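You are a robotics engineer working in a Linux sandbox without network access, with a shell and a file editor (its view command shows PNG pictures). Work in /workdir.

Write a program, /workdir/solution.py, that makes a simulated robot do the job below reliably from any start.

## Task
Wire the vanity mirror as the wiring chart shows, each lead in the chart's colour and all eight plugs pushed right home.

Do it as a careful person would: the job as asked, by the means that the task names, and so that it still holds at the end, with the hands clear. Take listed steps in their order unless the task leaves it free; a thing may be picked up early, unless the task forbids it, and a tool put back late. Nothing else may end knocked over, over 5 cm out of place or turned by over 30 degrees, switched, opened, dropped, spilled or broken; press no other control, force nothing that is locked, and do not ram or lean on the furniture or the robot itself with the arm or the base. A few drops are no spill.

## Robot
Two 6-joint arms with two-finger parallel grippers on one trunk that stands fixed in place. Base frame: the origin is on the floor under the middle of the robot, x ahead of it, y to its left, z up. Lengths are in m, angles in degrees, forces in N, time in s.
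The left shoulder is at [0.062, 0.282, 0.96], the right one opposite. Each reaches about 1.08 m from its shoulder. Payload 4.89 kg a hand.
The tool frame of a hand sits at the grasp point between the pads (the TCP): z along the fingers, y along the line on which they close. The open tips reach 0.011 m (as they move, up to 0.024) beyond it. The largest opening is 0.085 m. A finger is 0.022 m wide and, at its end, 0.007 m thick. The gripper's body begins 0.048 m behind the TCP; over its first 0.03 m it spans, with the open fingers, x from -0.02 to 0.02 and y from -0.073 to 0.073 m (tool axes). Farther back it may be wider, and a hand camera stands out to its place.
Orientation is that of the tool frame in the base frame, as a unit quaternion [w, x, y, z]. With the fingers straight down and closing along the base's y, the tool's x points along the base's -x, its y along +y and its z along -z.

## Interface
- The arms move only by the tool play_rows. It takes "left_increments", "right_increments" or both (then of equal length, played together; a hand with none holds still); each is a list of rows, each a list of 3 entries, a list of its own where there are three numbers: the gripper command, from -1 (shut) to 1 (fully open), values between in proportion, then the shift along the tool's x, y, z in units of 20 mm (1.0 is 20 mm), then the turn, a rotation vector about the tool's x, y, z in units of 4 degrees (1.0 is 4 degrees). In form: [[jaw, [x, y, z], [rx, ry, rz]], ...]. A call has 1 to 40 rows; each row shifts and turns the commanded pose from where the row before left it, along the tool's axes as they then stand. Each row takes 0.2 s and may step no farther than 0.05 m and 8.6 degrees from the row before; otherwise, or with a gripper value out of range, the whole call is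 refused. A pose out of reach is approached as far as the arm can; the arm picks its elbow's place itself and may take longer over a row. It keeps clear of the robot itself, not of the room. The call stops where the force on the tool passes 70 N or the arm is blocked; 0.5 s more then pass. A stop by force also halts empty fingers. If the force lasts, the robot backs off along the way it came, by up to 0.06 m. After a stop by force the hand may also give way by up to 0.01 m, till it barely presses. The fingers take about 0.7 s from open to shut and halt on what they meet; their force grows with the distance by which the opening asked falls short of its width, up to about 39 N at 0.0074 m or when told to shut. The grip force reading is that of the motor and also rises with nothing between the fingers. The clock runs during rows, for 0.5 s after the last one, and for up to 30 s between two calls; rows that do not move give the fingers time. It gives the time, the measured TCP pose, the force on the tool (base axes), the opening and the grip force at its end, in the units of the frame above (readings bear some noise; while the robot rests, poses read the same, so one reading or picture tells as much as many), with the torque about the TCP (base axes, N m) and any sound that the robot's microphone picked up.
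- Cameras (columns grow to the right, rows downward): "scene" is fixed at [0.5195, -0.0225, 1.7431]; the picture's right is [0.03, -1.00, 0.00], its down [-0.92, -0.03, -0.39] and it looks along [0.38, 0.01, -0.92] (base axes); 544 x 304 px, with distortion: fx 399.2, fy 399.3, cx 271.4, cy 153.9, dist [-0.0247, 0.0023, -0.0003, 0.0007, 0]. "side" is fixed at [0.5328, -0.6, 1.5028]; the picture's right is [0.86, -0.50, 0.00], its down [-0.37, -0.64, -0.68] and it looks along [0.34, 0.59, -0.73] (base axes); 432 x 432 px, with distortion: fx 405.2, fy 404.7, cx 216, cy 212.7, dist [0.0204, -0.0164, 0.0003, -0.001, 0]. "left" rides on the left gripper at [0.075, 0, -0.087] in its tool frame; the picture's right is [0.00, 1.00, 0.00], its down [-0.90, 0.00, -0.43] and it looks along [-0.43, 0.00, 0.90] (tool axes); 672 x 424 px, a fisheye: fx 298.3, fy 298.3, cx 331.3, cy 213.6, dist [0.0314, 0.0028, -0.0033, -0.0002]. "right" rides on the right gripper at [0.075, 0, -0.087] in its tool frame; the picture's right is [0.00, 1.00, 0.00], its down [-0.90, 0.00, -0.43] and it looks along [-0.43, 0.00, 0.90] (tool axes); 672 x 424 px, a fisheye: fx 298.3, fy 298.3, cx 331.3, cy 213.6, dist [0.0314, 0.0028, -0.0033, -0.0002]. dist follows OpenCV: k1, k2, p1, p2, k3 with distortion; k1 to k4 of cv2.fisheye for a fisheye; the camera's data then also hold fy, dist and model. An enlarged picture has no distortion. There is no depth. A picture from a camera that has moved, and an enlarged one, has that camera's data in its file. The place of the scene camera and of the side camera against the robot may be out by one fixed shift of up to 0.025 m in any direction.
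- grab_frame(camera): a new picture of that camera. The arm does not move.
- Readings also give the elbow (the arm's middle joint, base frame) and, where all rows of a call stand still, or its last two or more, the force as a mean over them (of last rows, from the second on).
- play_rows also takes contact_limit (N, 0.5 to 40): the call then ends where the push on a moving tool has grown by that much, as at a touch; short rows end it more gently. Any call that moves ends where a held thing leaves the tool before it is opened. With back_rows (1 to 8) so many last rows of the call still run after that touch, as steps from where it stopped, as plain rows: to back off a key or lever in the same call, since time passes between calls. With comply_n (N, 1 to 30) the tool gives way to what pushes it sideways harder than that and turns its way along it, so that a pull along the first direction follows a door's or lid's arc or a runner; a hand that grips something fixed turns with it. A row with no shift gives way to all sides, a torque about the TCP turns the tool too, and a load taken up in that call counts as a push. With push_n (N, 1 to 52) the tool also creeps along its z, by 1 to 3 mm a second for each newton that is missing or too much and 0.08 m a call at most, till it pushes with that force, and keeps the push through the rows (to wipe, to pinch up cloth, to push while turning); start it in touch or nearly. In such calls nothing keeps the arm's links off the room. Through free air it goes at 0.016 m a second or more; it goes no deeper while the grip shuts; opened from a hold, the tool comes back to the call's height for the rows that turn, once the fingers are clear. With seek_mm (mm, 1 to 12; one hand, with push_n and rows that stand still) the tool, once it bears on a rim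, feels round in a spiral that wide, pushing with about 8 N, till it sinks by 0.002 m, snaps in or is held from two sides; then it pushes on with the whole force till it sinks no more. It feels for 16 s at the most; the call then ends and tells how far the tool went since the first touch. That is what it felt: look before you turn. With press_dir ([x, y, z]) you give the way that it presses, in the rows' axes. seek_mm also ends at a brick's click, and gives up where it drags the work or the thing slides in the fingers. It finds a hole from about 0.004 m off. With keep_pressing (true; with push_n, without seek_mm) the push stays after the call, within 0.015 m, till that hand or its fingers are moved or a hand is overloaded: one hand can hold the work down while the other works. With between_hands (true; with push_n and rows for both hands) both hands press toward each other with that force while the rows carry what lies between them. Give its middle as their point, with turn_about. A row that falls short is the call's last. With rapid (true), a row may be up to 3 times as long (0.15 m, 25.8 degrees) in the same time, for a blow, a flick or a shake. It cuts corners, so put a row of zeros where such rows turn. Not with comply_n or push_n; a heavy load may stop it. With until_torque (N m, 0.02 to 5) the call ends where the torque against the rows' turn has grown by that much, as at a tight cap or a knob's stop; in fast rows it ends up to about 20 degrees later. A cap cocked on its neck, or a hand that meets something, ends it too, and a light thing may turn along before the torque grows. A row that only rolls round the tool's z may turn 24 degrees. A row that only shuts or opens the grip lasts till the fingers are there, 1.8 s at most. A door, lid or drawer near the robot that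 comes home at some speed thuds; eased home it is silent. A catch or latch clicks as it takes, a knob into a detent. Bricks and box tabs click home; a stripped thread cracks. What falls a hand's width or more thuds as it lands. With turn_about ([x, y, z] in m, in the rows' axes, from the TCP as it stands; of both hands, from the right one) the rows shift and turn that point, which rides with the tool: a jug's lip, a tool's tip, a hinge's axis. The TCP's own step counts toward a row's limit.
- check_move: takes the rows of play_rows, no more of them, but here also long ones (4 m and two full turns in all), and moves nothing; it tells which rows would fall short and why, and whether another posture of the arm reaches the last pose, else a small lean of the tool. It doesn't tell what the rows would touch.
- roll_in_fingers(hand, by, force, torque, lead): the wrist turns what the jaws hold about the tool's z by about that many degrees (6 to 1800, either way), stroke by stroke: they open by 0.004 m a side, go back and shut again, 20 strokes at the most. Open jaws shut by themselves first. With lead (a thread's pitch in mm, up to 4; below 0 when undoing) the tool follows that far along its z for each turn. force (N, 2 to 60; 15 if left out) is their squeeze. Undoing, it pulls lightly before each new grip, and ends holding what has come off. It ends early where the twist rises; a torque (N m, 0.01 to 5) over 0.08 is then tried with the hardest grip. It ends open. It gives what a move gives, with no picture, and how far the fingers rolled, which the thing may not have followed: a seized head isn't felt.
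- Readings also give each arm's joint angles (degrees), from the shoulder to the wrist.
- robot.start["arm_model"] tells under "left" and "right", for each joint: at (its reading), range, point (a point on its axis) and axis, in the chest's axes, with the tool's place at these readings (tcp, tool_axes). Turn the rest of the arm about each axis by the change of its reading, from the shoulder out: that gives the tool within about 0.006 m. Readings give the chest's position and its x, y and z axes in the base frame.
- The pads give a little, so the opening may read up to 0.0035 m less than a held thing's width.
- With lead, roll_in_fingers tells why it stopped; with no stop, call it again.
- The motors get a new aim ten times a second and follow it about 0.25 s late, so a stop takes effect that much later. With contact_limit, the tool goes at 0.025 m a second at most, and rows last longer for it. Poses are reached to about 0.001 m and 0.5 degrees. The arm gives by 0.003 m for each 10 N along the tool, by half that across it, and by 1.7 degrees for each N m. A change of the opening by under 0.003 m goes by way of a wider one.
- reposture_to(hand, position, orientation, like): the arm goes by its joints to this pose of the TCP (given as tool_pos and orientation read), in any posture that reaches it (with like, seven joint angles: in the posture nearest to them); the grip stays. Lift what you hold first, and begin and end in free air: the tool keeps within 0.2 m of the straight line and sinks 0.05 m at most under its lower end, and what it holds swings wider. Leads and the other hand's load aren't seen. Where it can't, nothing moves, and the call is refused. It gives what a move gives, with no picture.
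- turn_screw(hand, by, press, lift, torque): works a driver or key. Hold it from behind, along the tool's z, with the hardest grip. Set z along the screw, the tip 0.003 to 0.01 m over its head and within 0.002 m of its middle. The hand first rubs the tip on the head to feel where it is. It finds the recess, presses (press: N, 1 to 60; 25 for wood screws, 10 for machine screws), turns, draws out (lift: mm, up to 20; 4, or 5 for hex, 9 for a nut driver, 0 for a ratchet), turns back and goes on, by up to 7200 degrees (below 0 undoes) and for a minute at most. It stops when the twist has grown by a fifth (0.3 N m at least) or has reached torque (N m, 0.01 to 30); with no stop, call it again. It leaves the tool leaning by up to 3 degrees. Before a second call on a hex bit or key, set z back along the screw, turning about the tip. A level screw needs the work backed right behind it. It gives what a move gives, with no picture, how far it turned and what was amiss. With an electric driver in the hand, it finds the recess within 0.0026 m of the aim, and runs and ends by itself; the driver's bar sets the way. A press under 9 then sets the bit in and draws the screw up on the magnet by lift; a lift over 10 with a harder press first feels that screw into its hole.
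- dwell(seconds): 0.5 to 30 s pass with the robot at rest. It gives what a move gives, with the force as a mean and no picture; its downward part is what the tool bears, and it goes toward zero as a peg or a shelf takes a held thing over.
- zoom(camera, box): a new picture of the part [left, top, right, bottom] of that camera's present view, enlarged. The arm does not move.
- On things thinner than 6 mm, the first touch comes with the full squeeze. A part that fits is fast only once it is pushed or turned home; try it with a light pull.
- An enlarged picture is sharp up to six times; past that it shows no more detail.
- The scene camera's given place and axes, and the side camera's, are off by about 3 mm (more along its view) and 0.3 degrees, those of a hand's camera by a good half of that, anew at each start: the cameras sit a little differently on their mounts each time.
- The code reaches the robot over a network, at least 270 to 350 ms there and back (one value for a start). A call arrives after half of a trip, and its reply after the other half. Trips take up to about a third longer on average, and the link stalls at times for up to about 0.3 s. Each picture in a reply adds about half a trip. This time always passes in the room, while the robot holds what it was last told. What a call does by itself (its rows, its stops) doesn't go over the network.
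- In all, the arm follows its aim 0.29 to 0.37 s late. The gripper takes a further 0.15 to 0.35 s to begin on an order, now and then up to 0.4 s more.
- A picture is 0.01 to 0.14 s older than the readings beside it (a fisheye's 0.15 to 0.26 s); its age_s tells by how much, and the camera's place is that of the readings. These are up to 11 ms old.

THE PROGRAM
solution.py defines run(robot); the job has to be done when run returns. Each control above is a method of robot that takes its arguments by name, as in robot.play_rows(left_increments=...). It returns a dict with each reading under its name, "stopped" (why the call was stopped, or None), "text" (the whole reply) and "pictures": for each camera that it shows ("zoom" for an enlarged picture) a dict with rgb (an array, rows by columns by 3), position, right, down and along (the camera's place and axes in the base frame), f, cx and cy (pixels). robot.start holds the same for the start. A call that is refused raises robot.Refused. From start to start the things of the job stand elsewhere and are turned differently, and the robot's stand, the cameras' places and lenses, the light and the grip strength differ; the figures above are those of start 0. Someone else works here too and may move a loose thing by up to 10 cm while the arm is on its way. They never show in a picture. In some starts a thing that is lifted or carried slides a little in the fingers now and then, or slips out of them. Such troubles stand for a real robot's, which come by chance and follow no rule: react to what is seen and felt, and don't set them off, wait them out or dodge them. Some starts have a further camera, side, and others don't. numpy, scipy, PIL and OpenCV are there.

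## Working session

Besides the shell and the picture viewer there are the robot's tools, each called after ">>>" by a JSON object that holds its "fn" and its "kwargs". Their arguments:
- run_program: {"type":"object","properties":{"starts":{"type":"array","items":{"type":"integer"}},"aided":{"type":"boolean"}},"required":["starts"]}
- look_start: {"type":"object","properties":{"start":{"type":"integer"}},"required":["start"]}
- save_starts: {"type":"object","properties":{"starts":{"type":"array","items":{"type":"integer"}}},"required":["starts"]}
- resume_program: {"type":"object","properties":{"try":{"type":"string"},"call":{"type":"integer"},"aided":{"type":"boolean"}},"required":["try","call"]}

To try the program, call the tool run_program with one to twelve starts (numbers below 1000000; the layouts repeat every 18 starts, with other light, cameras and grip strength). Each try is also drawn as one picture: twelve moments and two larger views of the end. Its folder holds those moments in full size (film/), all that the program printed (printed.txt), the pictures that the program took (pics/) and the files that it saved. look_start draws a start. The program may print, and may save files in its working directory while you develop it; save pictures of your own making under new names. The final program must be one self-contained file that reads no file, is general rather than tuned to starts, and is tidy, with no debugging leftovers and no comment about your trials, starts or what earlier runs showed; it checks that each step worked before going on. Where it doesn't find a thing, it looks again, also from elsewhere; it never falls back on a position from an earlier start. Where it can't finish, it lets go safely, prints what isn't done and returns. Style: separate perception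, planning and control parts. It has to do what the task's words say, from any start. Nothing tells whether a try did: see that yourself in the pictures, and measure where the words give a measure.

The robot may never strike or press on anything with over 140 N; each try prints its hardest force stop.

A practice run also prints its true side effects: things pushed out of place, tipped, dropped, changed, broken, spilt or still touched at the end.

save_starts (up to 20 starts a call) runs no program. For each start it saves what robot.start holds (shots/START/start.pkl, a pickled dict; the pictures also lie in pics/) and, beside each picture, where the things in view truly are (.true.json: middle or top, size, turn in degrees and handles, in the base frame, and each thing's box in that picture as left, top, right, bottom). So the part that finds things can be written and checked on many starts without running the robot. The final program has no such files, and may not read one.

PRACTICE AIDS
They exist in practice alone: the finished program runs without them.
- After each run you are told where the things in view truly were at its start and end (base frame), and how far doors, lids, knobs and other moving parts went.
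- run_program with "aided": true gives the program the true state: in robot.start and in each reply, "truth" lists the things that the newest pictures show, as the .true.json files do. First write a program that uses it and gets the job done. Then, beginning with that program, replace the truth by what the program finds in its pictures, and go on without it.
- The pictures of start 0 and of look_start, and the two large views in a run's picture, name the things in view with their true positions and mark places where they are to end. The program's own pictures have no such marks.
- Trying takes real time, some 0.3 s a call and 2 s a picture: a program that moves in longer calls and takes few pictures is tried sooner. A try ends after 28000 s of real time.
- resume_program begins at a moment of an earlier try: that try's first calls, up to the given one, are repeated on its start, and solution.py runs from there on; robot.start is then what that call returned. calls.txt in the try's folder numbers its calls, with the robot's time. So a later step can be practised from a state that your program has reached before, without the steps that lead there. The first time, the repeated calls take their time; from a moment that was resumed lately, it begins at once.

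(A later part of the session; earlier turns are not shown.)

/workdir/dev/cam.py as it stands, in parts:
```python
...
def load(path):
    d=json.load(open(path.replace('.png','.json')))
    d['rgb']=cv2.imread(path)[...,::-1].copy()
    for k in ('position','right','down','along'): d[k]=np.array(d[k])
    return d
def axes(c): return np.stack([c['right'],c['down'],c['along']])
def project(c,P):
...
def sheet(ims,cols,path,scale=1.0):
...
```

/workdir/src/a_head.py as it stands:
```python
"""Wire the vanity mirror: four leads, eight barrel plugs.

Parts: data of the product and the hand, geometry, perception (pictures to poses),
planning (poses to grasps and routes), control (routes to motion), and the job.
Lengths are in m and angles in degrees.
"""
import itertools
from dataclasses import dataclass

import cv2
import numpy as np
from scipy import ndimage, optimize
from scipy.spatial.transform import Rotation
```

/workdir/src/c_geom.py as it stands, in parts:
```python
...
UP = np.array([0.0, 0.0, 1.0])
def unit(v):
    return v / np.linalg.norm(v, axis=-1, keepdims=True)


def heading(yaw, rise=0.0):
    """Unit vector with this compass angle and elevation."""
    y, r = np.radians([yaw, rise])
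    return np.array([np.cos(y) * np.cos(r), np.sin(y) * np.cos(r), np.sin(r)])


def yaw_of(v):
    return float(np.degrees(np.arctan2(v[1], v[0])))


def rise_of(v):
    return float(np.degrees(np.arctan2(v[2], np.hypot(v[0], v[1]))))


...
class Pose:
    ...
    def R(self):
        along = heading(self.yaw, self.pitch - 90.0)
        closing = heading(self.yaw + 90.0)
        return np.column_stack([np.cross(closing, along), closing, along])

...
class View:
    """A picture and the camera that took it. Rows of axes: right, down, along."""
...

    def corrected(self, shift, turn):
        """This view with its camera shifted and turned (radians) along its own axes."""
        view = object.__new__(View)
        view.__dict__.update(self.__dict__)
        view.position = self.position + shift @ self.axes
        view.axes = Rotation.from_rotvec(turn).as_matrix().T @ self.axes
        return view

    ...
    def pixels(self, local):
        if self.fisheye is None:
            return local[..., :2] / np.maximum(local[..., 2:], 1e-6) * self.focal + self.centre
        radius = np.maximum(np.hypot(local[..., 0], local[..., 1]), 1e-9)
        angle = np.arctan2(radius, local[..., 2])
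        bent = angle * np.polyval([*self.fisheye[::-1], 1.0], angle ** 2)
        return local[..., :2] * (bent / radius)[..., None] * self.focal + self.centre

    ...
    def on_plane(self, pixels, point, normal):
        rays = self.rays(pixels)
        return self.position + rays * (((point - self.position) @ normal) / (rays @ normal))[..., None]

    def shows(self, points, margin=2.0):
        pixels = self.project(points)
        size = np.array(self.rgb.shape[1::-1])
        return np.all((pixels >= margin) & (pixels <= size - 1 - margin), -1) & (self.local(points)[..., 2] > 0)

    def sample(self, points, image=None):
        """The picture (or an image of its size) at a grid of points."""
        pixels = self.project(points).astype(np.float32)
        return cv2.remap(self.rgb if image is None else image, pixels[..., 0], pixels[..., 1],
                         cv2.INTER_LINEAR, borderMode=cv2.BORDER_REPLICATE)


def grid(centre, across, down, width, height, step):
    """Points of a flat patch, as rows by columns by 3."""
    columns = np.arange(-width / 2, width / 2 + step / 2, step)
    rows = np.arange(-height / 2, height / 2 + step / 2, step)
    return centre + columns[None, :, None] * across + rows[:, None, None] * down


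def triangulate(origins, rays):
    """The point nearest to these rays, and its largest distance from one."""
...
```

View /workdir/dev/m0.png

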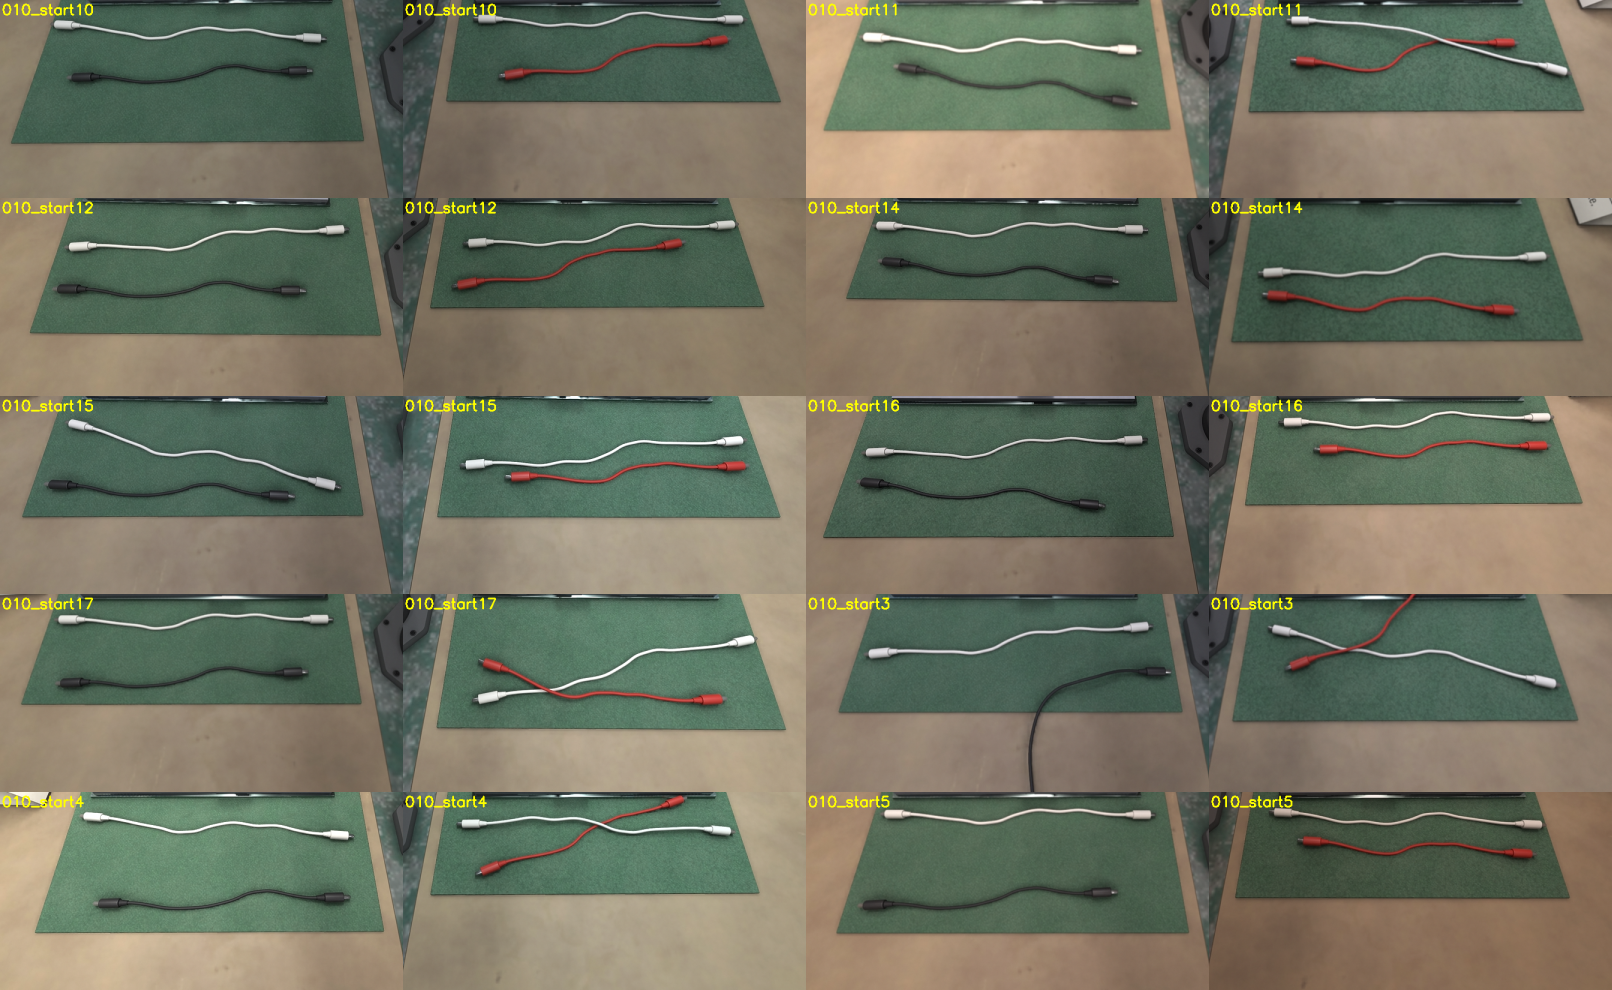

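View /workdir/dev/m1.png

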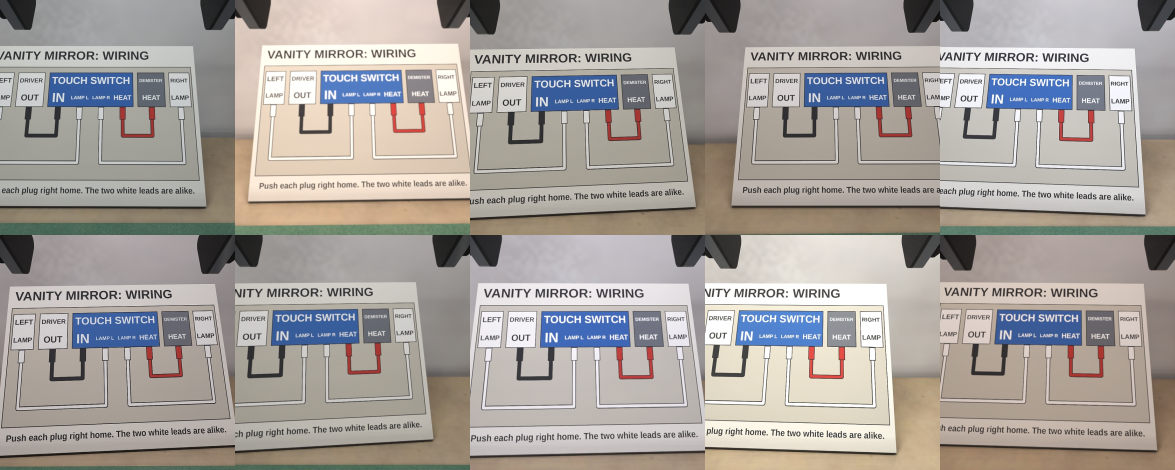

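```bash
cd /workdir/src; cat > b_data.py <<'E'
# ----------------------------------------------------------------------------
# Data of the product and of the hand
# ----------------------------------------------------------------------------

SOCKETS = ("LEFT LAMP", "DRIVER OUT", "SWITCH IN", "SWITCH LAMP L", "SWITCH LAMP R", "SWITCH HEAT",
           "DEMISTER HEAT", "RIGHT LAMP")           # as they stand on the mirror and the chart, left to right
SWITCH = (2, 3, 4, 5)
SWITCH_PITCH = 0.036
SWITCH_SIZE = np.array([0.060, 0.148, 0.040])
SOCKET_RADIUS = 0.0032

# The mirror's frame: origin in the middle of the row of sockets; u into the sockets, v to the left.
PLATE_U, PLATE_HALF_V, BOX_DEPTH = (-0.130, 0.240), 0.255, 0.060
MAT_Z, PLATE_Z, BOX_Z = -0.0315, -0.0175, 0.0225

# A plug, along its axis from the middle of its body toward the pin.
BODY_RADIUS, BODY_HALF = 0.006, 0.012
PIN_RADIUS, PIN_END, PIN_CHAMFER = 0.00275, 0.022, 0.0013
SLEEVE_RADII, SLEEVE_END = (0.0042, 0.0028), -0.022
CABLE_RADIUS = 0.002

CAMERA_AT = np.array([0.075, 0.0, -0.0874])         # in the tool frame
FULL_OPENING = 0.085
FINGER_HALF_WIDTH, FINGER_TIP = 0.011, 0.0235       # the tips of nearly shut fingers lie so far past the TCP
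FINGER_THICKNESS = 0.007
SIDE_OF = {"left": 1, "right": -1}


E
cat > d_mirror.py <<'E'
# ----------------------------------------------------------------------------
# Perception: the mirror and its sockets
# ----------------------------------------------------------------------------

@dataclass
class Mirror:
    origin: np.ndarray
    yaw: float
    sockets: np.ndarray     # v of each socket; NaN where not seen yet

    @property
    def u(self):
        return heading(self.yaw)

    @property
    def v(self):
        return heading(self.yaw + 90.0)

    def point(self, u, v, z=0.0):
        return self.origin + u * self.u + v * self.v + z * UP

    def local(self, points):
        return (points - self.origin) @ np.column_stack([self.u, self.v, UP])

    def socket(self, index):
        return self.point(0.0, self.sockets[index])

    def surface(self, points, margin=0.0):
        """Height of the mat, the mirror's back or a box under these points, grown by a margin."""
        local = self.local(points)
        u, v = local[..., 0], np.abs(local[..., 1])
        plate = (u > PLATE_U[0] - margin) & (u < PLATE_U[1] + margin) & (v < PLATE_HALF_V + margin)
        boxes = (u > -margin) & (u < BOX_DEPTH + margin) & (v < PLATE_HALF_V - 0.01 + margin)
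        return self.origin[2] + np.where(boxes, BOX_Z, np.where(plate, PLATE_Z, MAT_Z))


def blue_patches(view):
    """Convex outlines of the larger strongly blue patches of a picture."""
    r, g, b = np.moveaxis(cv2.GaussianBlur(view.rgb, (0, 0), 0.7).astype(np.float32) + 8.0, -1, 0)
    mask = ((b > 1.55 * r) & (b > 1.2 * g) & (b > 35)).astype(np.uint8)
    mask = cv2.morphologyEx(mask, cv2.MORPH_CLOSE, np.ones((5, 5), np.uint8))
    outlines = cv2.findContours(mask, cv2.RETR_EXTERNAL, cv2.CHAIN_APPROX_NONE)[0]
    hulls = [cv2.convexHull(o)[:, 0].astype(np.float32) for o in outlines if cv2.contourArea(o) > 250]
    return sorted(hulls, key=cv2.contourArea, reverse=True)[:6]


def find_switches(views):
    """Rough mirrors from the blue touch switch in two overviews, the likeliest first."""
    corners = np.array(list(itertools.product((0, 1), (-0.5, 0.5), (-0.5, 0.5)))) * SWITCH_SIZE
    corners[:, 2] += (BOX_Z + PLATE_Z) / 2
    compass = np.array([heading(a)[:2] for a in range(0, 360, 20)]).T

    def misfit(x, hulls):
        box = x[:3] + corners @ Rotation.from_euler("z", x[3]).as_matrix().T
        return np.concatenate([(view.project(box) @ compass).max(0) - (hull @ compass).max(0)
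                               for view, hull in zip(views, hulls)])

    found = []
    for hulls in itertools.product(*[blue_patches(view) for view in views]):
        rays = [view.rays((hull.min(0) + hull.max(0)) / 2) for view, hull in zip(views, hulls)]
        middle, miss = triangulate([view.position for view in views], rays)
        if miss > 0.02 or (middle - views[0].position) @ rays[0] < 0.1:
            continue
        fit = optimize.least_squares(misfit, [*middle - [0.03, 0, 0], 0.0], args=(hulls,), loss="soft_l1", x_scale=0.01)
        error = np.abs(fit.fun).mean()
        if error < 6.0 and abs(fit.x[3]) < 1.0:
            sockets = np.full(len(SOCKETS), np.nan)
            sockets[list(SWITCH)] = SWITCH_PITCH * np.array([1.5, 0.5, -0.5, -1.5])
            found.append((error, Mirror(fit.x[:3], float(np.degrees(fit.x[3])), sockets)))
    return [mirror for _, mirror in sorted(found, key=lambda f: f[0])]


def find_holes(view, mirror, v, width, height):
    """Dark discs of a socket's size on the boxes' fronts around v: (pixel, mirror v, mirror z, score)."""
    step = 0.00025
    points = grid(mirror.point(0.0, v), -mirror.v, -UP, width, height, step)
    value = view.sample(points).max(-1).astype(np.float32)
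    light = cv2.GaussianBlur(np.log(value + 12.0), (0, 0), 1.0)
    angles = np.arange(16) * np.pi / 8

    def around(radius):
        return np.array([np.roll(light, (round(radius / step * np.sin(a)), round(radius / step * np.cos(a))), (0, 1))
                         for a in angles])

    inner = around(SOCKET_RADIUS - 0.001)
    rim = np.maximum(around(SOCKET_RADIUS + 0.0004), around(SOCKET_RADIUS + 0.0009))
    score = np.sort(rim - inner, 0)[1] - np.abs(inner - light).mean(0)
    score[~view.shows(points, 14)] = 0
    score[:16], score[-16:], score[:, :16], score[:, -16:] = 0, 0, 0, 0
    peaks = (score > 0.1) & (score == cv2.dilate(score, np.ones((25, 25), np.uint8)))
    holes = []
    for row, column in np.argwhere(peaks):
        x, y = centre_of_disc(light, column, row, SOCKET_RADIUS / step)
        point = points[0, 0] - x * step * mirror.v - y * step * UP
        holes.append((view.project(point), *mirror.local(point)[1:], float(score[row, column])))
    return sorted(holes, key=lambda hole: -hole[3])


def centre_of_disc(light, x, y, radius):
    """The middle of a dark disc, from where its edge lies all round."""
    angles = np.arange(36)[:, None] * np.pi / 18
    radii = np.linspace(0.65, 1.3, 27) * radius
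    basis = np.hstack([np.cos(angles), np.sin(angles), np.ones_like(angles)])
    for _ in range(3):
        profile = ndimage.map_coordinates(light, [y + radii * np.sin(angles), x + radii * np.cos(angles)], order=1)
        weight = np.maximum(np.gradient(profile, axis=1), 0) ** 3 + 1e-12
        dx, dy, _ = np.linalg.lstsq(basis, (weight * radii).sum(1) / weight.sum(1), rcond=None)[0]
        x, y = x + dx, y + dy
    return x, y


def switch_holes(view, mirror):
    """The switch's four sockets, while the mirror is only roughly known: {socket: pixel}."""
    middle = mirror.sockets[list(SWITCH)].mean()
    holes = sorted(find_holes(view, mirror, middle, 0.16, 0.05)[:9], key=lambda hole: -hole[1])
    best, best_score = {}, 0.0
    for four in itertools.combinations(holes, 4):
        places = np.array([hole[1:3] for hole in four])
        steps = np.diff(places, axis=0)
        even = np.abs(steps - steps.mean(0)).max() < 0.0015 and abs(steps[:, 0].mean() + SWITCH_PITCH) < 0.004
        score = sum(hole[3] for hole in four)
        if even and abs(steps[:, 1].mean()) < 0.004 and score > best_score:
            best, best_score = {index: hole[0] for index, hole in zip(SWITCH, four)}, score
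    return best


def outer_holes(view, mirror, side):
    """The two sockets beside the switch on this side: {socket: pixel}."""
    edge = mirror.sockets[SWITCH[0] if side > 0 else SWITCH[-1]]
    holes = [hole for hole in find_holes(view, mirror, edge + side * 0.125, 0.2, 0.03) if abs(hole[2]) < 0.006][:2]
    if len(holes) < 2 or abs(holes[0][1] - holes[1][1]) < SWITCH_PITCH:
        return {}
    holes.sort(key=lambda hole: -hole[1])
    return dict(zip((0, 1) if side > 0 else (6, 7), (hole[0] for hole in holes)))


def known_holes(view, mirror, indices=range(len(SOCKETS)), within=0.005):
    """Those sockets that are seen about where they are expected: {socket: pixel}."""
    seen = {}
    for index in indices:
        v = mirror.sockets[index]
        if not np.isnan(v) and view.shows(mirror.socket(index)):
            holes = find_holes(view, mirror, v, 2 * within + 0.009, 2 * within + 0.009)
            if holes:
                seen[index] = holes[0][0]
    return seen


def fit_mirror(mirror, sightings, mounts, fit_mounts=True):
    """Fit the mirror, and each camera's seat on its mount, to sightings (hand, view, {socket: pixel}).

    A mount is a shift and a turn along the camera's axes. Returns the mirror, the mounts
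    and the typical miss in metres.
    """
    hands = sorted({hand for hand, _, _ in sightings}) if fit_mounts else []
    sockets = mirror.sockets.copy()
    for hand, view, holes in sightings:
        for index, pixel in holes.items():
            if np.isnan(sockets[index]):
                sockets[index] = mirror.local(view.on_plane(pixel, mirror.origin, mirror.u))[1]
    known = ~np.isnan(sockets)
    spread = np.array([0.002] * 3 + [0.003] * 3)

    def unpack(x):
        fitted = sockets.copy()
        fitted[known] += x[4:4 + known.sum()]
        seats = dict(mounts, **dict(zip(hands, x[4 + known.sum():].reshape(-1, 6))))
        return Mirror(mirror.origin + x[:3], mirror.yaw + np.degrees(x[3]), fitted), seats

    def misses(model, seats):
        result = []
        for hand, view, holes in sightings:
            view = view.corrected(seats[hand][:3], seats[hand][3:])
            for index, pixel in holes.items():
                local = view.local(model.socket(index))
                result.extend((view.pixels(local) - pixel) / view.focal * local[2])
        return np.array(result)

    def residuals(x):
        model, seats = unpack(x)
        pitch = np.diff(model.sockets[list(SWITCH)]) + SWITCH_PITCH
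        return np.concatenate([misses(model, seats) / 0.00015, pitch / 0.00005, x[:3] / 0.05,
                               x[3:4] / 0.05, x[4:4 + known.sum()] / 0.01, *[seats[hand] / spread for hand in hands]])

    start = np.concatenate([np.zeros(4 + known.sum()), *[mounts[hand] for hand in hands]])
    model, seats = unpack(optimize.least_squares(residuals, start, loss="soft_l1", x_scale=0.001).x)
    if known.all():
        middle = (model.sockets[0] + model.sockets[-1]) / 2
        model = Mirror(model.point(0.0, middle), model.yaw, model.sockets - middle)
    return model, seats, float(np.median(np.abs(misses(model, seats))))


E
cd ../dev; cat > lib.py <<'E'
import glob,pickle,sys,time
import numpy as np
np.set_printoptions(precision=4, suppress=True, linewidth=220)
_src=''.join(open(f).read() for f in sorted(glob.glob('/workdir/src/*.py')))
open('/workdir/dev/_all.py','w').write(_src)
from _all import *
from cam import sheet
E
cat > t1.py <<'E'
from lib import *
out={}
for f in sorted(glob.glob('../runs/009*/log.pkl')+glob.glob('../runs/010*/log.pkl')):
    log=pickle.load(open(f,'rb')); t0=time.time()
    ms=find_switches([View(e['pic']) for e in log if e['tag']=='first'])
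    m=m0=ms[0]
    mounts={h:np.zeros(6) for h in SIDE_OF}; S=[]; cnt=[]
    for e in log:
        h=e['hand'];v=View(e['pic']);vc=v.corrected(mounts[h][:3],mounts[h][3:])
        if e['tag']=='blue': holes=switch_holes(vc,m)
        elif e['tag']=='outer': holes={**known_holes(vc,m),**outer_holes(vc,m,SIDE_OF[h])}
        elif e['tag']=='cal': holes=known_holes(vc,m)
        else: continue
        S.append((h,v,holes)); cnt.append(len(holes))
        m,mounts,err=fit_mirror(m,S,mounts)
    tr=[t for e in log for t in e['truth'] or [] if 'mirror' in t['name']]
    print(f.split('/')[2][4:],len(ms),'rough',np.round(m.local(m0.origin)*1000),round(m0.yaw-m.yaw,1),cnt,'err %.2f'%(err*1000),m.point(0.055,0),round(m.yaw,1),tr[0]['centre'][:2] if tr else None,'%.1fs'%(time.time()-t0))
    print('     v',np.round(m.sockets*1000,1),*[np.round(mounts[h]*1000,1) for h in mounts])
    out[f]=(m.origin,m.yaw,m.sockets,mounts)
pickle.dump(out,open('cal.pkl','wb'))
E
python3 t1.py
```

```text
start1 1 rough [ 0. -3. -1.] 1.5 [4, 3, 3, 2, 3, 3, 4, 3, 3, 2, 3, 3] err 0.07 [ 0.8171 -0.0282  0.7746] 0.7 [0.817, -0.029] 2.0s
     v [ 225.   116.    53.9   17.9  -18.1  -54.1 -140.2 -225. ] [-0.3  0.8 -0.2 -0.9  1.   0.3] [-1.3 -0.2 -0.5 -1.5  7.1 -0.8]
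start10 2 rough [-3. -4. -0.] 3.0 [4, 3, 3, 2, 3, 3, 4, 3, 3, 2, 3, 3] err 0.08 [ 0.8029 -0.1767  0.7741] 0.5 [0.803, -0.176] 1.9s
     v [ 225.2  116.2   54.    18.   -18.   -54.  -140.1 -225.2] [-0.6 -2.4 -0.6  0.9  1.2 -1. ] [ 0.5 -0.5  2.8 -3.2  1.6 -1. ]
start11 1 rough [-2. -0.  2.] 2.8 [4, 3, 3, 2, 3, 3, 4, 3, 3, 2, 3, 3] err 0.09 [ 0.8042 -0.0124  0.7747] 0.1 [0.805, -0.012] 2.0s
     v [ 224.9  116.1   54.1   18.1  -17.9  -53.9 -139.9 -224.9] [ 2.3 -2.2 -0.2  1.4 -8.3  4.7] [ 1.7 -0.   0.9 -0.1 -9.8  4.7]
start12 2 rough [-2. -5. -1.] 1.4 [4, 3, 3, 2, 3, 3, 4, 3, 3, 2, 3, 3] err 0.08 [ 0.826  -0.1642  0.7746] -0.6 [0.826, -0.165] 2.2s
     v [ 224.7  115.8   54.    18.   -18.   -53.9 -139.7 -224.7] [-1.5  0.8  3.   2.6  4.6 -1.8] [ 0.5  0.8 -2.8  0.3  3.6 -1. ]
start14 1 rough [-1. -0. -0.] 2.4 [4, 3, 3, 2, 3, 3, 4, 3, 3, 2, 3, 3] err 0.10 [ 0.8199 -0.0763  0.7747] -0.2 [0.82, -0.077] 1.9s
     v [ 225.2  116.    53.9   17.9  -18.1  -54.1 -140.2 -225.2] [-1.2 -0.8 -1.8 -0.1  2.3 -1.1] [-0.4 -0.3  0.1 -4.2 -0.6 -2.9]
start15 2 rough [-5. -2.  4.] 5.6 [4, 3, 3, 2, 3, 3, 4, 3, 3, 2, 3, 3] err 0.13 [ 0.9062 -0.0483  0.7741] -1.2 [0.907, -0.049] 2.0s
     v [ 225.   116.    54.    18.1  -17.9  -53.9 -139.7 -225. ] [-0.8  0.2 -0.3  5.7  3.3  1.8] [-0.9 -1.   0.6  4.3 -3.7 -1.2]
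start16 2 rough [0. 0. 0.] 0.0 [0, 0, 0, 0, 0, 0, 0, 0, 0, 0, 0, 0] err nan [ 1.2863 -0.0136  0.8938] -42.4 [0.81, 0.031] 0.3s
     v [ nan  nan  54.  18. -18. -54.  nan  nan] [0. 0. 0. 0. 0. 0.] [0. 0. 0. 0. 0. 0.]
start17 1 rough [-1. -4. -3.] 1.2 [4, 3, 3, 2, 3, 3, 4, 3, 3, 2, 3, 3] err 0.07 [ 0.8097 -0.0838  0.7743] -0.1 [0.81, -0.084] 2.1s
     v [ 225.1  116.    54.    17.9  -18.1  -54.1 -140.1 -225.1] [-2.7 -1.2  3.  -3.   0.5 -2.3] [ 0.4 -0.7 -1.3 -1.7  5.7  0.2]
start3 1 rough [-3. -3.  0.] 2.8 [4, 3, 3, 2, 3, 3, 4, 3, 3, 2, 3, 3] err 0.08 [ 0.824  -0.0449  0.7742] 0.2 [0.824, -0.045] 2.0s
     v [ 225.3  116.1   53.9   17.9  -18.2  -54.2 -140.3 -225.3] [-0.3 -1.4  2.1 -3.4 -1.1 -3. ] [ 0.8 -0.3  1.7 -1.5  2.9 -0.4]
start4 2 rough [0. 0. 0.] 0.0 [0, 0, 0, 0, 0, 0, 0, 0, 0, 0, 0, 0] err nan [ 1.3011 -0.0027  0.91  ] -49.3 [0.875, -0.023] 0.3s
     v [ nan  nan  54.  18. -18. -54.  nan  nan] [0. 0. 0. 0. 0. 0.] [0. 0. 0. 0. 0. 0.]
start5 1 rough [-2. -5.  0.] 3.7 [4, 3, 3, 2, 3, 3, 4, 3, 3, 2, 3, 3] err 0.08 [ 0.8734 -0.1215  0.7748] 0.1 [0.874, -0.121] 1.9s
     v [ 225.   115.9   53.8   17.8  -18.1  -54.1 -140.1 -225. ] [ 1.7 -0.5  1.6 -4.8 -0.9  2. ] [ 1.4  1.7  1.2 -2.5 -3.   0.6]
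numpy/_core/fromnumeric.py:3860: RuntimeWarning: Mean of empty slice.
  return _methods._mean(a, axis=axis, dtype=dtype,
numpy/_core/_methods.py:144: RuntimeWarning: invalid value encountered in scalar divide
  ret = ret.dtype.type(ret / rcount)
```

```bash
cd /workdir/src; python3 - <<'E'
s=open('b_data.py').read()
s=s.replace('''SWITCH = (2, 3, 4, 5)
SWITCH_PITCH = 0.036
''','''SWITCH = (2, 3, 4, 5)
''').replace('''PLATE_U,''','''SOCKET_V = np.array([0.225, 0.116, 0.054, 0.018, -0.018, -0.054, -0.140, -0.225])
PLATE_U,''')
open('b_data.py','w').write(s)
s=open('d_mirror.py').read()
s=s.replace("    sockets: np.ndarray     # v of each socket; NaN where not seen yet\n","").replace("self.point(0.0, self.sockets[index])","self.point(0.0, SOCKET_V[index])")
a=s.index("        error = np.abs(fit.fun).mean()"); b=s.index("def find_holes")
s=s[:a]+'''        if np.abs(fit.fun).mean() < 6.0 and abs(fit.x[3]) < 1.0:
            found.append(Mirror(fit.x[:3], float(np.degrees(fit.x[3]))))
    return sorted(found, key=lambda mirror: mirror.origin[2])


'''+s[b:]
s=s.replace("in two overviews, the likeliest first.","in two overviews; the lowest first, as the chart shows one too.")
s=s.replace("    middle = mirror.sockets[list(SWITCH)].mean()\n","").replace("find_holes(view, mirror, middle, 0.16, 0.05)","find_holes(view, mirror, 0.0, 0.16, 0.05)")
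s=s.replace("        even = np.abs(steps - steps.mean(0)).max() < 0.0015 and abs(steps[:, 0].mean() + SWITCH_PITCH) < 0.004\n","        even = np.abs(steps - steps.mean(0)).max() < 0.0015\n        spaced = np.abs(steps - [SOCKET_V[SWITCH[1]] - SOCKET_V[SWITCH[0]], 0.0]).max() < 0.004\n").replace("if even and abs(steps[:, 1].mean()) < 0.004 and","if even and spaced and")
s=s[:s.index("def outer_holes")]+'''def known_holes(view, mirror, indices=range(len(SOCKETS)), within=0.005):
    """Those sockets that are seen about where they are expected: {socket: pixel}."""
    size = 2 * within + 0.009
    found = {index: find_holes(view, mirror, SOCKET_V[index], size, size)
             for index in indices if view.shows(mirror.socket(index))}
    return {index: holes[0][0] for index, holes in found.items() if holes}


def fit_mirror(mirror, sightings, mounts, fit_mounts=True):
    """Fit the mirror, and each camera's seat on its mount, to sightings (hand, view, {socket: pixel}).

    A mount is a shift and a turn along the camera's axes. Returns the mirror, the mounts
    and the typical miss in metres.
    """
    hands = sorted({hand for hand, _, _ in sightings}) if fit_mounts else []
    spread = np.array([0.002] * 3 + [0.003] * 3)

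    def unpack(x):
        seats = dict(mounts, **dict(zip(hands, x[4:].reshape(-1, 6))))
        return Mirror(mirror.origin + x[:3], mirror.yaw + float(np.degrees(x[3]))), seats

    def misses(model, seats):
        result = []
        for hand, view, holes in sightings:
            view = view.corrected(seats[hand])
            for index, pixel in holes.items():
                local = view.local(model.socket(index))
                result.extend((view.pixels(local) - pixel) / view.focal * local[2])
        return np.array(result)

    def residuals(x):
        model, seats = unpack(x)
        return np.concatenate([misses(model, seats) / 0.00015, x[:4] / 0.05, *[seats[hand] / spread for hand in hands]])

    start = np.concatenate([np.zeros(4), *[mounts[hand] for hand in hands]])
    model, seats = unpack(optimize.least_squares(residuals, start, loss="soft_l1", x_scale=0.001).x)
    return model, seats, float(np.median(np.abs(misses(model, seats))))


'''
open('d_mirror.py','w').write(s)
s=open('c_geom.py').read()
s=s.replace("def corrected(self, shift, turn):","def corrected(self, mount):").replace("self.position + shift @","self.position + mount[:3] @").replace("from_rotvec(turn)","from_rotvec(mount[3:])")
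s=s.replace('''        view = object.__new__(View)
        view.__dict__.update(self.__dict__)
''','''        view = copy.copy(self)
''')
open('c_geom.py','w').write(s)
s=open('a_head.py').read().replace("import itertools","import copy\nimport itertools");open('a_head.py','w').write(s)
E
cd ../dev; cat > t1.py <<'E'
from lib import *
out={}
for f in sorted(glob.glob('../runs/009*/log.pkl')+glob.glob('../runs/010*/log.pkl')):
    log=pickle.load(open(f,'rb')); t0=time.time()
    ms=find_switches([View(e['pic']) for e in log if e['tag']=='first'])
    m=m0=ms[0]
    mounts={h:np.zeros(6) for h in SIDE_OF}; S=[]; cnt=[]
    for e in log:
        h=e['hand'];v=View(e['pic']);vc=v.corrected(mounts[h])
        if e['tag']=='blue': holes=switch_holes(vc,m)
        elif e['tag'] in('cal','outer'): holes=known_holes(vc,m)
        else: continue
        S.append((h,v,holes)); cnt.append(len(holes))
        m,mounts,err=fit_mirror(m,S,mounts)
    out[f]=(m.origin,m.yaw,mounts)
    print(f.split('/')[2][4:],sum(cnt),'err %.2f'%(err*1000),m.point(0.055,0))
    for h in SIDE_OF:
        med=lambda v,c,w:np.median(v.sample(grid(c,m.u,m.v,w,w,w/10)).reshape(-1,3),0).astype(int)
        pl=[med(View(e['pic']),m.point(-0.04,0.1*SIDE_OF[h],PLATE_Z),0.02) for e in log if e['hand']==h and e['tag'] in('outer','side')]
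        o=[]
        for e in [e for e in log if e['hand']==h and e['tag']=='plug'][1::2]:
            v=View(e['pic']); t=min([t for t in e['truth'] if 'plug' in t['name']],key=lambda t:np.linalg.norm(v.project(np.array(t['centre']))-336))
            c=np.array(t['centre']); o+=[t['name'][:3],med(v,c,0.006),'bg',med(v,c+[0.01,0.018,0],0.01)]
        e=[e for e in log if e['hand']==h and e['tag']=='plug'][0]; r=e['read'];q=r[h+'_orientation'];R=Rotation.from_quat([q[1],q[2],q[3],q[0]]).as_matrix()
        e0=[e for e in log if e['hand']==h and e['tag']=='blue'][0]; r0=e0['read'];q=r0[h+'_orientation'];R0=Rotation.from_quat([q[1],q[2],q[3],q[0]]).as_matrix()
        print('   ',h[0],*pl,*o,np.round((e['pic']['position']-r[h+'_tool_pos']-R@CAMERA_AT)*1000,1),np.round((e0['pic']['position']-r0[h+'_tool_pos']-R0@CAMERA_AT)*1000,1))
pickle.dump(out,open('cal.pkl','wb'))
E
python3 t1.py
```

```text
start1 36 err 0.08 [ 0.8171 -0.0283  0.7747]
    l [167 162 172] [166 161 171] bla [58 54 56] bg [ 79 104  86] whi [246 236 231] bg [ 88 113  95] [0.2 0.3 0.9] [0.2 0.2 0.8]
    r [171 170 182] [192 190 205] red [194  67  62] bg [ 92 120 100] whi [199 192 189] bg [72 97 79] [ 1.2 -0.2 -0.2] [ 1.2 -0.5 -0.1]
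start10 36 err 0.10 [ 0.8029 -0.1766  0.7742]
    l [136 141 154] [146 152 166] bla [50 51 53] bg [66 94 79] whi [180 184 182] bg [62 89 75] [0.4 0.1 0.5] [0.3 0.3 0.6]
    r [162 166 183] [149 152 167] red [155  59  57] bg [70 98 83] whi [188 188 189] bg [49 65 57] [ 0.7 -0.8  0.1] [ 0.7 -0.8  0. ]
start11 36 err 0.10 [ 0.8042 -0.0123  0.7746]
    l [184 175 180] [213 202 209] bla [83 76 75] bg [101 128 101] whi [255 255 244] bg [102 128 102] [ 0.5 -0.4  0.6] [-0.  -0.5  0.9]
    r [184 184 202] [189 188 207] red [178  65  62] bg [ 95 125 106] whi [213 207 208] bg [70 93 79] [-1.  -0.5  0.1] [-1.5  0.1 -0.2]
start12 36 err 0.08 [ 0.826  -0.1642  0.7743]
    l [145 146 156] [167 169 178] bla [53 52 53] bg [67 92 75] whi [194 191 187] bg [65 89 73] [-0.3 -0.2  0.4] [-0.6 -0.1  0.8]
    r [159 162 173] [153 155 165] red [147  48  43] bg [ 76 100  83] whi [180 179 172] bg [68 94 77] [ 0.2  1.  -0. ] [0.1 1.1 0.3]
start14 36 err 0.11 [ 0.8199 -0.0763  0.7749]
    l [156 155 167] [153 151 163] bla [52 50 51] bg [77 99 83] whi [212 206 202] bg [ 76 101  84] [0.  0.3 0.9] [0.  0.8 0.8]
    r [158 160 171] [155 157 169] red [193  73  68] bg [ 81 108  89] whi [228 227 223] bg [ 82 114  93] [ 1.1 -0.4  0.2] [ 1.1 -0.2  0.1]
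start15 36 err 0.13 [ 0.9062 -0.0482  0.7739]
    l [170 174 194] [162 165 184] bla [61 61 66] bg [ 83 112  98] whi [211 210 214] bg [ 77 108  92] [-0.3  0.   0.7] [-0.3 -0.1  0.9]
    r [165 173 191] [182 192 213] red [188  78  75] bg [ 91 125 109] whi [212 218 220] bg [ 77 111  93] [-0.2  1.4  0.2] [0.1 0.8 0.1]
start16 36 err 0.13 [0.8093 0.0309 0.7744]
    l [149 147 160] [162 159 173] bla [30 28 30] bg [55 73 61] whi [176 170 169] bg [69 91 77] [-0.2 -0.3  0.6] [-0.2  0.3  0.8]
    r [186 178 187] [189 181 191] red [174  60  55] bg [ 96 120  98] whi [230 215 208] bg [ 85 108  88] [-1.3  0.4  0.1] [-1.   0.9  0. ]
start17 36 err 0.08 [ 0.8097 -0.0838  0.7744]
    l [144 146 156] [172 173 185] bla [53 52 54] bg [ 76 102  84] whi [208 207 203] bg [ 82 109  91] [0.1 0.4 0.5] [ 0.2 -0.2  0.1]
    r [196 202 218] [189 195 210] red [176  62  57] bg [ 88 120 100] whi [210 211 209] bg [ 72 100  83] [ 0.7 -0.9  0.3] [ 0.2 -0.6 -0.4]
start3 36 err 0.08 [ 0.824  -0.0451  0.7745]
    l [167 169 189] [156 157 177] bla [67 66 72] bg [ 84 114  99] whi [229 226 233] bg [ 81 107  94] [0.  0.2 0.2] [-0.   0.2  0.8]
    r [162 164 184] [165 167 186] red [149  56  55] bg [72 95 83] whi [211 208 213] bg [ 80 108  95] [ 0.9 -0.9  0.2] [ 0.5 -0.7  0.2]
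start4 36 err 0.09 [ 0.875  -0.0231  0.7746]
    l [196 196 205] [219 220 229] bla [71 70 71] bg [ 98 135 107] whi [246 243 235] bg [ 91 122  99] [0.4 0.3 0.7] [-0.   0.5  0.5]
    r [175 184 196] [191 200 213] red [175  74  71] bg [ 82 119  96] whi [251 254 254] bg [ 95 135 111] [ 1.2 -0.7  0. ] [ 0.8 -0.6 -0.3]
start5 36 err 0.08 [ 0.8734 -0.1216  0.7748]
    l [150 143 150] [172 163 172] bla [50 46 47] bg [76 97 78] whi [215 202 194] bg [71 92 74] [ 0.5 -0.5  0.8] [0.1 0.1 0.3]
    r [153 141 144] [153 141 143] red [176  60  53] bg [ 87 103  82] whi [201 181 169] bg [57 69 54] [-0.8 -1.2 -0.2] [-1.  -1.3 -0.1]
```

```bash
cd /workdir/src; python3 - <<'E'
s=open('c_geom.py').read()
s=s.replace('''    def sample(self, points, image=None):''','''    def shows_past_fingers(self, points):
        """Whether the points are in the picture and not behind the open gripper."""
        x, y, z = np.moveaxis(self.local(points), -1, 0)
        return self.shows(points) & ((y < 0.12 * z) | ((np.abs(x) < 0.28 * z) & (y < 0.55 * z)))

    def sample(self, points, image=None):''')
s=s.replace('''def heading(yaw''','''def ramp(x, zero, one):
    return np.clip((x - zero) / (one - zero), 0.0, 1.0)


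def heading(yaw''')
open('c_geom.py','w').write(s)
E
cat > e_plug.py <<'E'
# ----------------------------------------------------------------------------
# Perception: plugs and cables
# ----------------------------------------------------------------------------

@dataclass
class Plug:
    colour: str
    centre: np.ndarray      # of the body
    axis: np.ndarray        # toward the pin
    score: float = 0.0

    @property
    def yaw(self):
        return yaw_of(self.axis)

    def into_tool(self, pose):
        return Plug(self.colour, (self.centre - pose.p) @ pose.R, self.axis @ pose.R, self.score)

    def out_of_tool(self, pose):
        return Plug(self.colour, pose.p + pose.R @ self.centre, pose.R @ self.axis, self.score)


def back_colour(views, mirror):
    """The colour in which a camera sees the mirror's bare back: its reference for all other colours."""
    points = grid(mirror.point(-0.06, 0.0, PLATE_Z), mirror.u, mirror.v, 0.06, 0.32, 0.004)
    return np.median(np.concatenate([view.sample(points)[view.shows_past_fingers(points)] for view in views]), 0)


def tones(rgb, reference):
    """Lightness, greenness and warmth against the reference colour."""
    r, g, b = np.moveaxis(np.log((rgb.astype(np.float32) + 10) / (reference.astype(np.float32) + 10)), -1, 0)
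    return np.stack([(r + g + b) / 3, g - (r + b) / 2, r - b], -1)


def likeness(tone, colour):
    """How much these tones look like a lead's colour, from 0 to 1."""
    light, green, warm = np.moveaxis(tone, -1, 0)
    if colour == "red":
        return ramp(warm, 0.42, 0.62) * ramp(green, -0.08, -0.16)
    if colour == "black":
        return ramp(light, -0.5, -0.75) * ramp(green, 0.16, 0.09) * ramp(np.abs(warm), 0.35, 0.25)
    return ramp(light, -0.6, -0.35) * ramp(green, 0.15, 0.09) * ramp(warm, 0.3, 0.2) * ramp(warm, 0.025, 0.065)


class Ground:
    """One view unrolled over the mat and the mirror, seen from straight above."""
    STEP = 0.001

    def __init__(self, view, mirror, centre, size, height):
        points = grid(centre, mirror.u, mirror.v, size, size, self.STEP)
        points[..., 2] = mirror.surface(points) + height
        self.mirror, self.points = mirror, points
        self.seen = view.shows_past_fingers(points)
        self.tone = view.sample(points, view.toned(self.STEP * 0.4, centre))

    def likeness(self, colour):
        return (likeness(self.tone, colour) * self.seen).astype(np.float32)

    def read(self, image, points):
        """An image of this patch at these points; 0 outside."""
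        cells = (points - self.points[0, 0])[..., :2] @ np.array([self.mirror.v[:2], self.mirror.u[:2]]).T / self.STEP
        return ndimage.map_coordinates(image, np.moveaxis(cells, -1, 0), order=1)


class ColourView(View):
    """A view whose colours are read against a reference."""

    def __init__(self, view, reference):
        self.__dict__.update(view.__dict__)
        self.tone = tones(self.rgb, reference)

    def toned(self, blur, place):
        """The tones, smoothed over this length at that place."""
        return cv2.GaussianBlur(self.tone, (0, 0), max(0.5, blur * self.focal[0] / max(self.local(place)[2], 0.08)))


def plug_template(yaw):
    """Weights that add up to 1 where a plug of the sought colour lies with this heading."""
    x, y = np.meshgrid(*[np.arange(-34, 35) * Ground.STEP] * 2)
    s = x * np.cos(np.radians(yaw)) + y * np.sin(np.radians(yaw))
    w = np.abs(y * np.cos(np.radians(yaw)) - x * np.sin(np.radians(yaw)))
    parts = [(0.75, (np.abs(s) < 0.011) & (w < 0.005)),
             (0.25, (s < -0.013) & (s > -0.030) & (w < 0.002)),
             (-0.6, (np.abs(s) < 0.012) & (w > 0.008) & (w < 0.012)),
             (-0.25, (s > 0.015) & (s < 0.028) & (w < 0.007) & ((w > 0.004) | (s > 0.024))),
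             (-0.25, (s < -0.017) & (s > -0.028) & (w > 0.0055) & (w < 0.009))]
    return sum(weight * part / part.sum() for weight, part in parts).astype(np.float32)


def find_plugs(view, mirror, colour, centre, size):
    """The plugs of a colour that one view shows in a square patch, the clearest first."""
    ground = Ground(view, mirror, centre, size, BODY_RADIUS)
    image = ground.likeness(colour)
    yaws = np.arange(0, 360, 10)
    match = np.array([cv2.filter2D(image, -1, plug_template(yaw), borderType=cv2.BORDER_CONSTANT) for yaw in yaws])
    best = match.max(0)
    peaks = np.argwhere((best > 0.4) & (best == cv2.dilate(best, np.ones((19, 19), np.uint8))))
    plugs = []
    for row, column in sorted(peaks, key=lambda peak: -best[tuple(peak)])[:8]:
        axis = heading(mirror.yaw + yaws[match[:, row, column].argmax()])
        guesses = [Plug(colour, ground.points[row, column], way * axis) for way in (1, -1)]
        plug = max((fit_plug([view], guess, (0.003, 0.0015, 0.0, 6.0, 0.0), 300) for guess in guesses),
                   key=lambda fitted: fitted.score)
        if plug.score > PLUG_SCORE and all(np.linalg.norm(plug.centre - other.centre) > 0.01 for other in plugs):
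            plugs.append(plug)
    return sorted(plugs, key=lambda plug: -plug.score)


PLUG_SCORE = 0.45


def outline_table():
    """Points of a plug's outline: along, across, bulge of an end's rim, normal (along, across), weight."""
    rows = [(s, BODY_RADIUS, 0, 0, 1, 1.0) for s in np.linspace(-0.010, 0.011, 7)]
    rows += [(s, np.interp(s, (SLEEVE_END, -BODY_HALF), SLEEVE_RADII[::-1]), 0, -0.14, 0.99, 0.8)
             for s in (-0.021, -0.019, -0.017)]
    rows += [(-0.025, CABLE_RADIUS, 0, 0, 1, 0.5)]
    rows += [(BODY_HALF, w, np.sqrt(BODY_RADIUS ** 2 - w ** 2), 1, 0, 1.3) for w in (0.0035, 0.0044, 0.0053)]
    rows += [(-BODY_HALF + 0.0002, w, -np.sqrt(BODY_RADIUS ** 2 - w ** 2), -1, 0, 1.3) for w in (0.0047, 0.0053)]
    rows += [(s, PIN_RADIUS, 0, 0, 1, 0.6) for s in (0.018, 0.020)]
    rows += [(PIN_END, 0.0005, PIN_RADIUS - PIN_CHAMFER, 1, 0, 1.0), (PIN_END - 0.0005, 0.002, 0.001, 0.7, 0.7, 0.6)]
    half = np.array(rows, float)
    return np.vstack([half, half * [1, -1, 1, 1, -1, 1]])


OUTLINE = outline_table()
INSIDE = np.array([(s, w) for s in (-0.008, -0.003, 0.003, 0.008) for w in (-0.004, 0, 0.004)]
                  + [(-0.018, 0), (-0.021, 0), (-0.025, 0), (-0.028, 0)])


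def plug_scores(view, tone, colour, centres, axes, reach, pin_shows):
    """How well each pose's outline lies on edges of the picture, with the right colour within."""
    table = OUTLINE if pin_shows else OUTLINE[OUTLINE[:, 0] <= BODY_HALF]
    s, w, bulge, normal_s, normal_w, weight = [column[None, :, None] for column in table.T]
    centres, axes = centres[:, None], axes[:, None]
    sight = unit(centres - view.position)
    slant = (sight * axes).sum(-1, keepdims=True)
    depth, along = unit(sight - slant * axes), unit(axes - slant * sight)
    across = np.cross(axes, depth)
    points = centres + s * axes + w * across - np.sign(slant) * bulge * depth
    normals = normal_s * along + normal_w * across
    step = view.sample(points + reach * normals, tone) - view.sample(points - reach * normals, tone)
    contrast = np.linalg.norm(step * [1.0, 2.5, 2.0], axis=-1)
    edges = (contrast / (contrast + 0.25)) @ weight.ravel() / weight.sum()
    within = view.sample(centres + INSIDE[:, :1] * axes + INSIDE[:, 1:] * across, tone)
    return edges * (0.4 + 0.6 * likeness(within, colour).mean(1))


def fit_plug(views, guess, spread, samples=700, pin_shows=True, frame=None, trust=0.0):
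    """The plug pose that best fits the views, sought by narrowing random trials round a guess.

    spread: how far to seek along the three columns of frame (along the plug, across it and
    up unless given) and in yaw and rise. trust weighs the guess against the pictures.
    """
    side = unit(np.cross(UP, guess.axis))
    over = np.cross(guess.axis, side)
    frame = np.column_stack([guess.axis, side, over]) if frame is None else frame
    random = np.random.default_rng(0)
    mean, shape = np.zeros(5), np.eye(5)
    for reach in (0.0015, 0.0015, 0.001, 0.001, 0.0007, 0.0007, 0.0005, 0.0005, 0.0005):
        trials = mean + random.standard_normal((samples, 5)) @ shape.T
        trials[0] = mean
        moves = trials * spread
        centres = guess.centre + moves[:, :3] @ frame.T
        axes = unit(guess.axis + np.radians(moves[:, 3:4]) * side + np.radians(moves[:, 4:5]) * over)
        scores = np.mean([plug_scores(view, view.toned(reach / 2, guess.centre), guess.colour, centres, axes, reach,
                                      pin_shows) for view in views], 0)
        order = np.argsort(trust * (trials ** 2).sum(1) - scores)
        elite = trials[order[:samples // 12]]
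        mean, shape = elite.mean(0), np.linalg.cholesky(1.5 * np.cov(elite.T) + 1e-4 * np.eye(5))
    return Plug(guess.colour, centres[order[0]], axes[order[0]], float(scores[order[0]]))


def trace_cable(ground, plug):
    """Points along the cable behind a plug, 3 mm apart, across short gaps and as far as it shows."""
    image = ground.likeness(plug.colour)
    point, yaw, path, gap = plug.centre + SLEEVE_END * plug.axis, plug.yaw + 180.0, [], 0
    turns = np.arange(-30, 31, 3)
    while gap < 6 and len(path) < 110:
        ways = np.array([heading(yaw + turn) for turn in turns])[:, None]
        ahead = point + np.array([0.003, 0.005, 0.007, 0.010])[:, None] * ways
        beside = 0.0045 * np.cross(UP, ways)
        ridge = (ground.read(image, ahead) - 0.5 * ground.read(image, ahead + beside)
                 - 0.5 * ground.read(image, ahead - beside)).mean(1)
        best = np.argmax(ridge - 0.0002 * turns ** 2)
        gap = gap + 1 if ridge[best] < 0.2 else 0
        point, yaw = ahead[best, 0], yaw + 0.7 * turns[best]
        path.append(point)
    path = np.array(path[:len(path) - gap]).reshape(-1, 3)
    path[:, 2] = ground.mirror.surface(path) + CABLE_RADIUS
    return path


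def lies_under(ground, plug, other_colour):
    """Whether a cable of the other colour passes over this plug's cable."""
    path = trace_cable(ground, plug)
    if len(path) < 2:
        return False
    fine = np.concatenate([np.linspace(a, b, 3, endpoint=False) for a, b in zip(path, path[1:])])
    covered = ground.read(ground.likeness(other_colour) - ground.likeness(plug.colour), fine)
    return bool((covered > 0.5).sum() >= 2)


E
cd ../dev; cat > t2.py <<'E'
from lib import *
cal=pickle.load(open('cal.pkl','rb'))
fs=[];ims=[]
for f,(o,yaw,mounts) in cal.items():
    log=pickle.load(open(f,'rb')); m=Mirror(o,yaw); name=f.split('/')[2][9:]
    for h,s in SIDE_OF.items():
        ref=back_colour([View(e['pic']) for e in log if e['hand']==h and e['tag'] in('blue','outer')],m)
        cv=lambda e:ColourView(View(e['pic']).corrected(mounts[h]),ref)
        e=[e for e in log if e['hand']==h and e['tag']=='side'][0]; v=cv(e); line=''
        t0=time.time(); C=m.point(0.02,0.39*s); g=Ground(v,m,C,0.52,CABLE_RADIUS); im=v.sample(g.points).copy()
        cols=('black' if s>0 else 'red','white')
        for col,oth in (cols,cols[::-1]):
            ps=find_plugs(v,m,col,C,0.52)
            line+=' | '+col[0]
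            for p in ps:
                t=min([t for t in e['truth'] if t['name']==col+' plug'],key=lambda t:np.linalg.norm(t['centre']-p.centre))
                d=np.linalg.norm(t['centre']-p.centre)*1000
                line+=' %.2f(%.0f,%d)'%(p.score,d,(p.yaw-t['yaw'])%180-90)+('*' if d>8 else '')
                px=lambda q:tuple(int(x) for x in m.local(q)[:2]*1000-m.local(g.points[0,0])[:2]*1000)
                cv2.arrowedLine(im,px(p.centre),px(p.centre+0.04*p.axis),(255,255,0),1)
            p=min(ps,key=lambda p:m.local(p.centre)[0]+s*m.local(p.centre)[1])
            path=trace_cable(g,p); line+=' L%d %s'%(len(path)*3,'UNDER' if lies_under(g,p,oth) else '')
            for q in path[::2]: cv2.circle(im,px(q),1,(0,0,255),-1)
        ims.append(im[110:420])
        es=[e for e in log if e['hand']==h and e['tag']=='plug']
        for a,b in zip(es[::2],es[1::2]):
            va,vb=cv(a),cv(b)
            t=min([t for t in b['truth'] if 'plug' in t['name']],key=lambda t:np.linalg.norm(vb.project(np.array(t['centre']))-336))
            col=t['name'].split()[0]; c=np.array(t['centre'])
            p=find_plugs(vb,m,col,c,0.1)[0]
            p=fit_plug([va,vb],p,(0.002,0.0015,0.005,4,8))
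            fs.append([*((p.centre-c)*1000),(p.yaw-t['yaw'])%180-90,rise_of(p.axis),p.score,('white','red','black').index(col)])
        print(name,h[0],line,'%.1fs'%(time.time()-t0))
fs=np.array(fs)
for k in range(3): a=fs[fs[:,6]==k][:,:6]; print(np.round(a.mean(0),2),np.round(a.std(0),2),np.round(a.min(0),2),np.round(a.max(0),2))
sheet(ims,5,'m0.png',0.6)
E
python3 t2.py
```

```text
Traceback (most recent call last):
  File "/workdir/dev/t2.py", line 21, in <module>
    p=min(ps,key=lambda p:m.local(p.centre)[0]+s*m.local(p.centre)[1])
ValueError: min() iterable argument is empty
```

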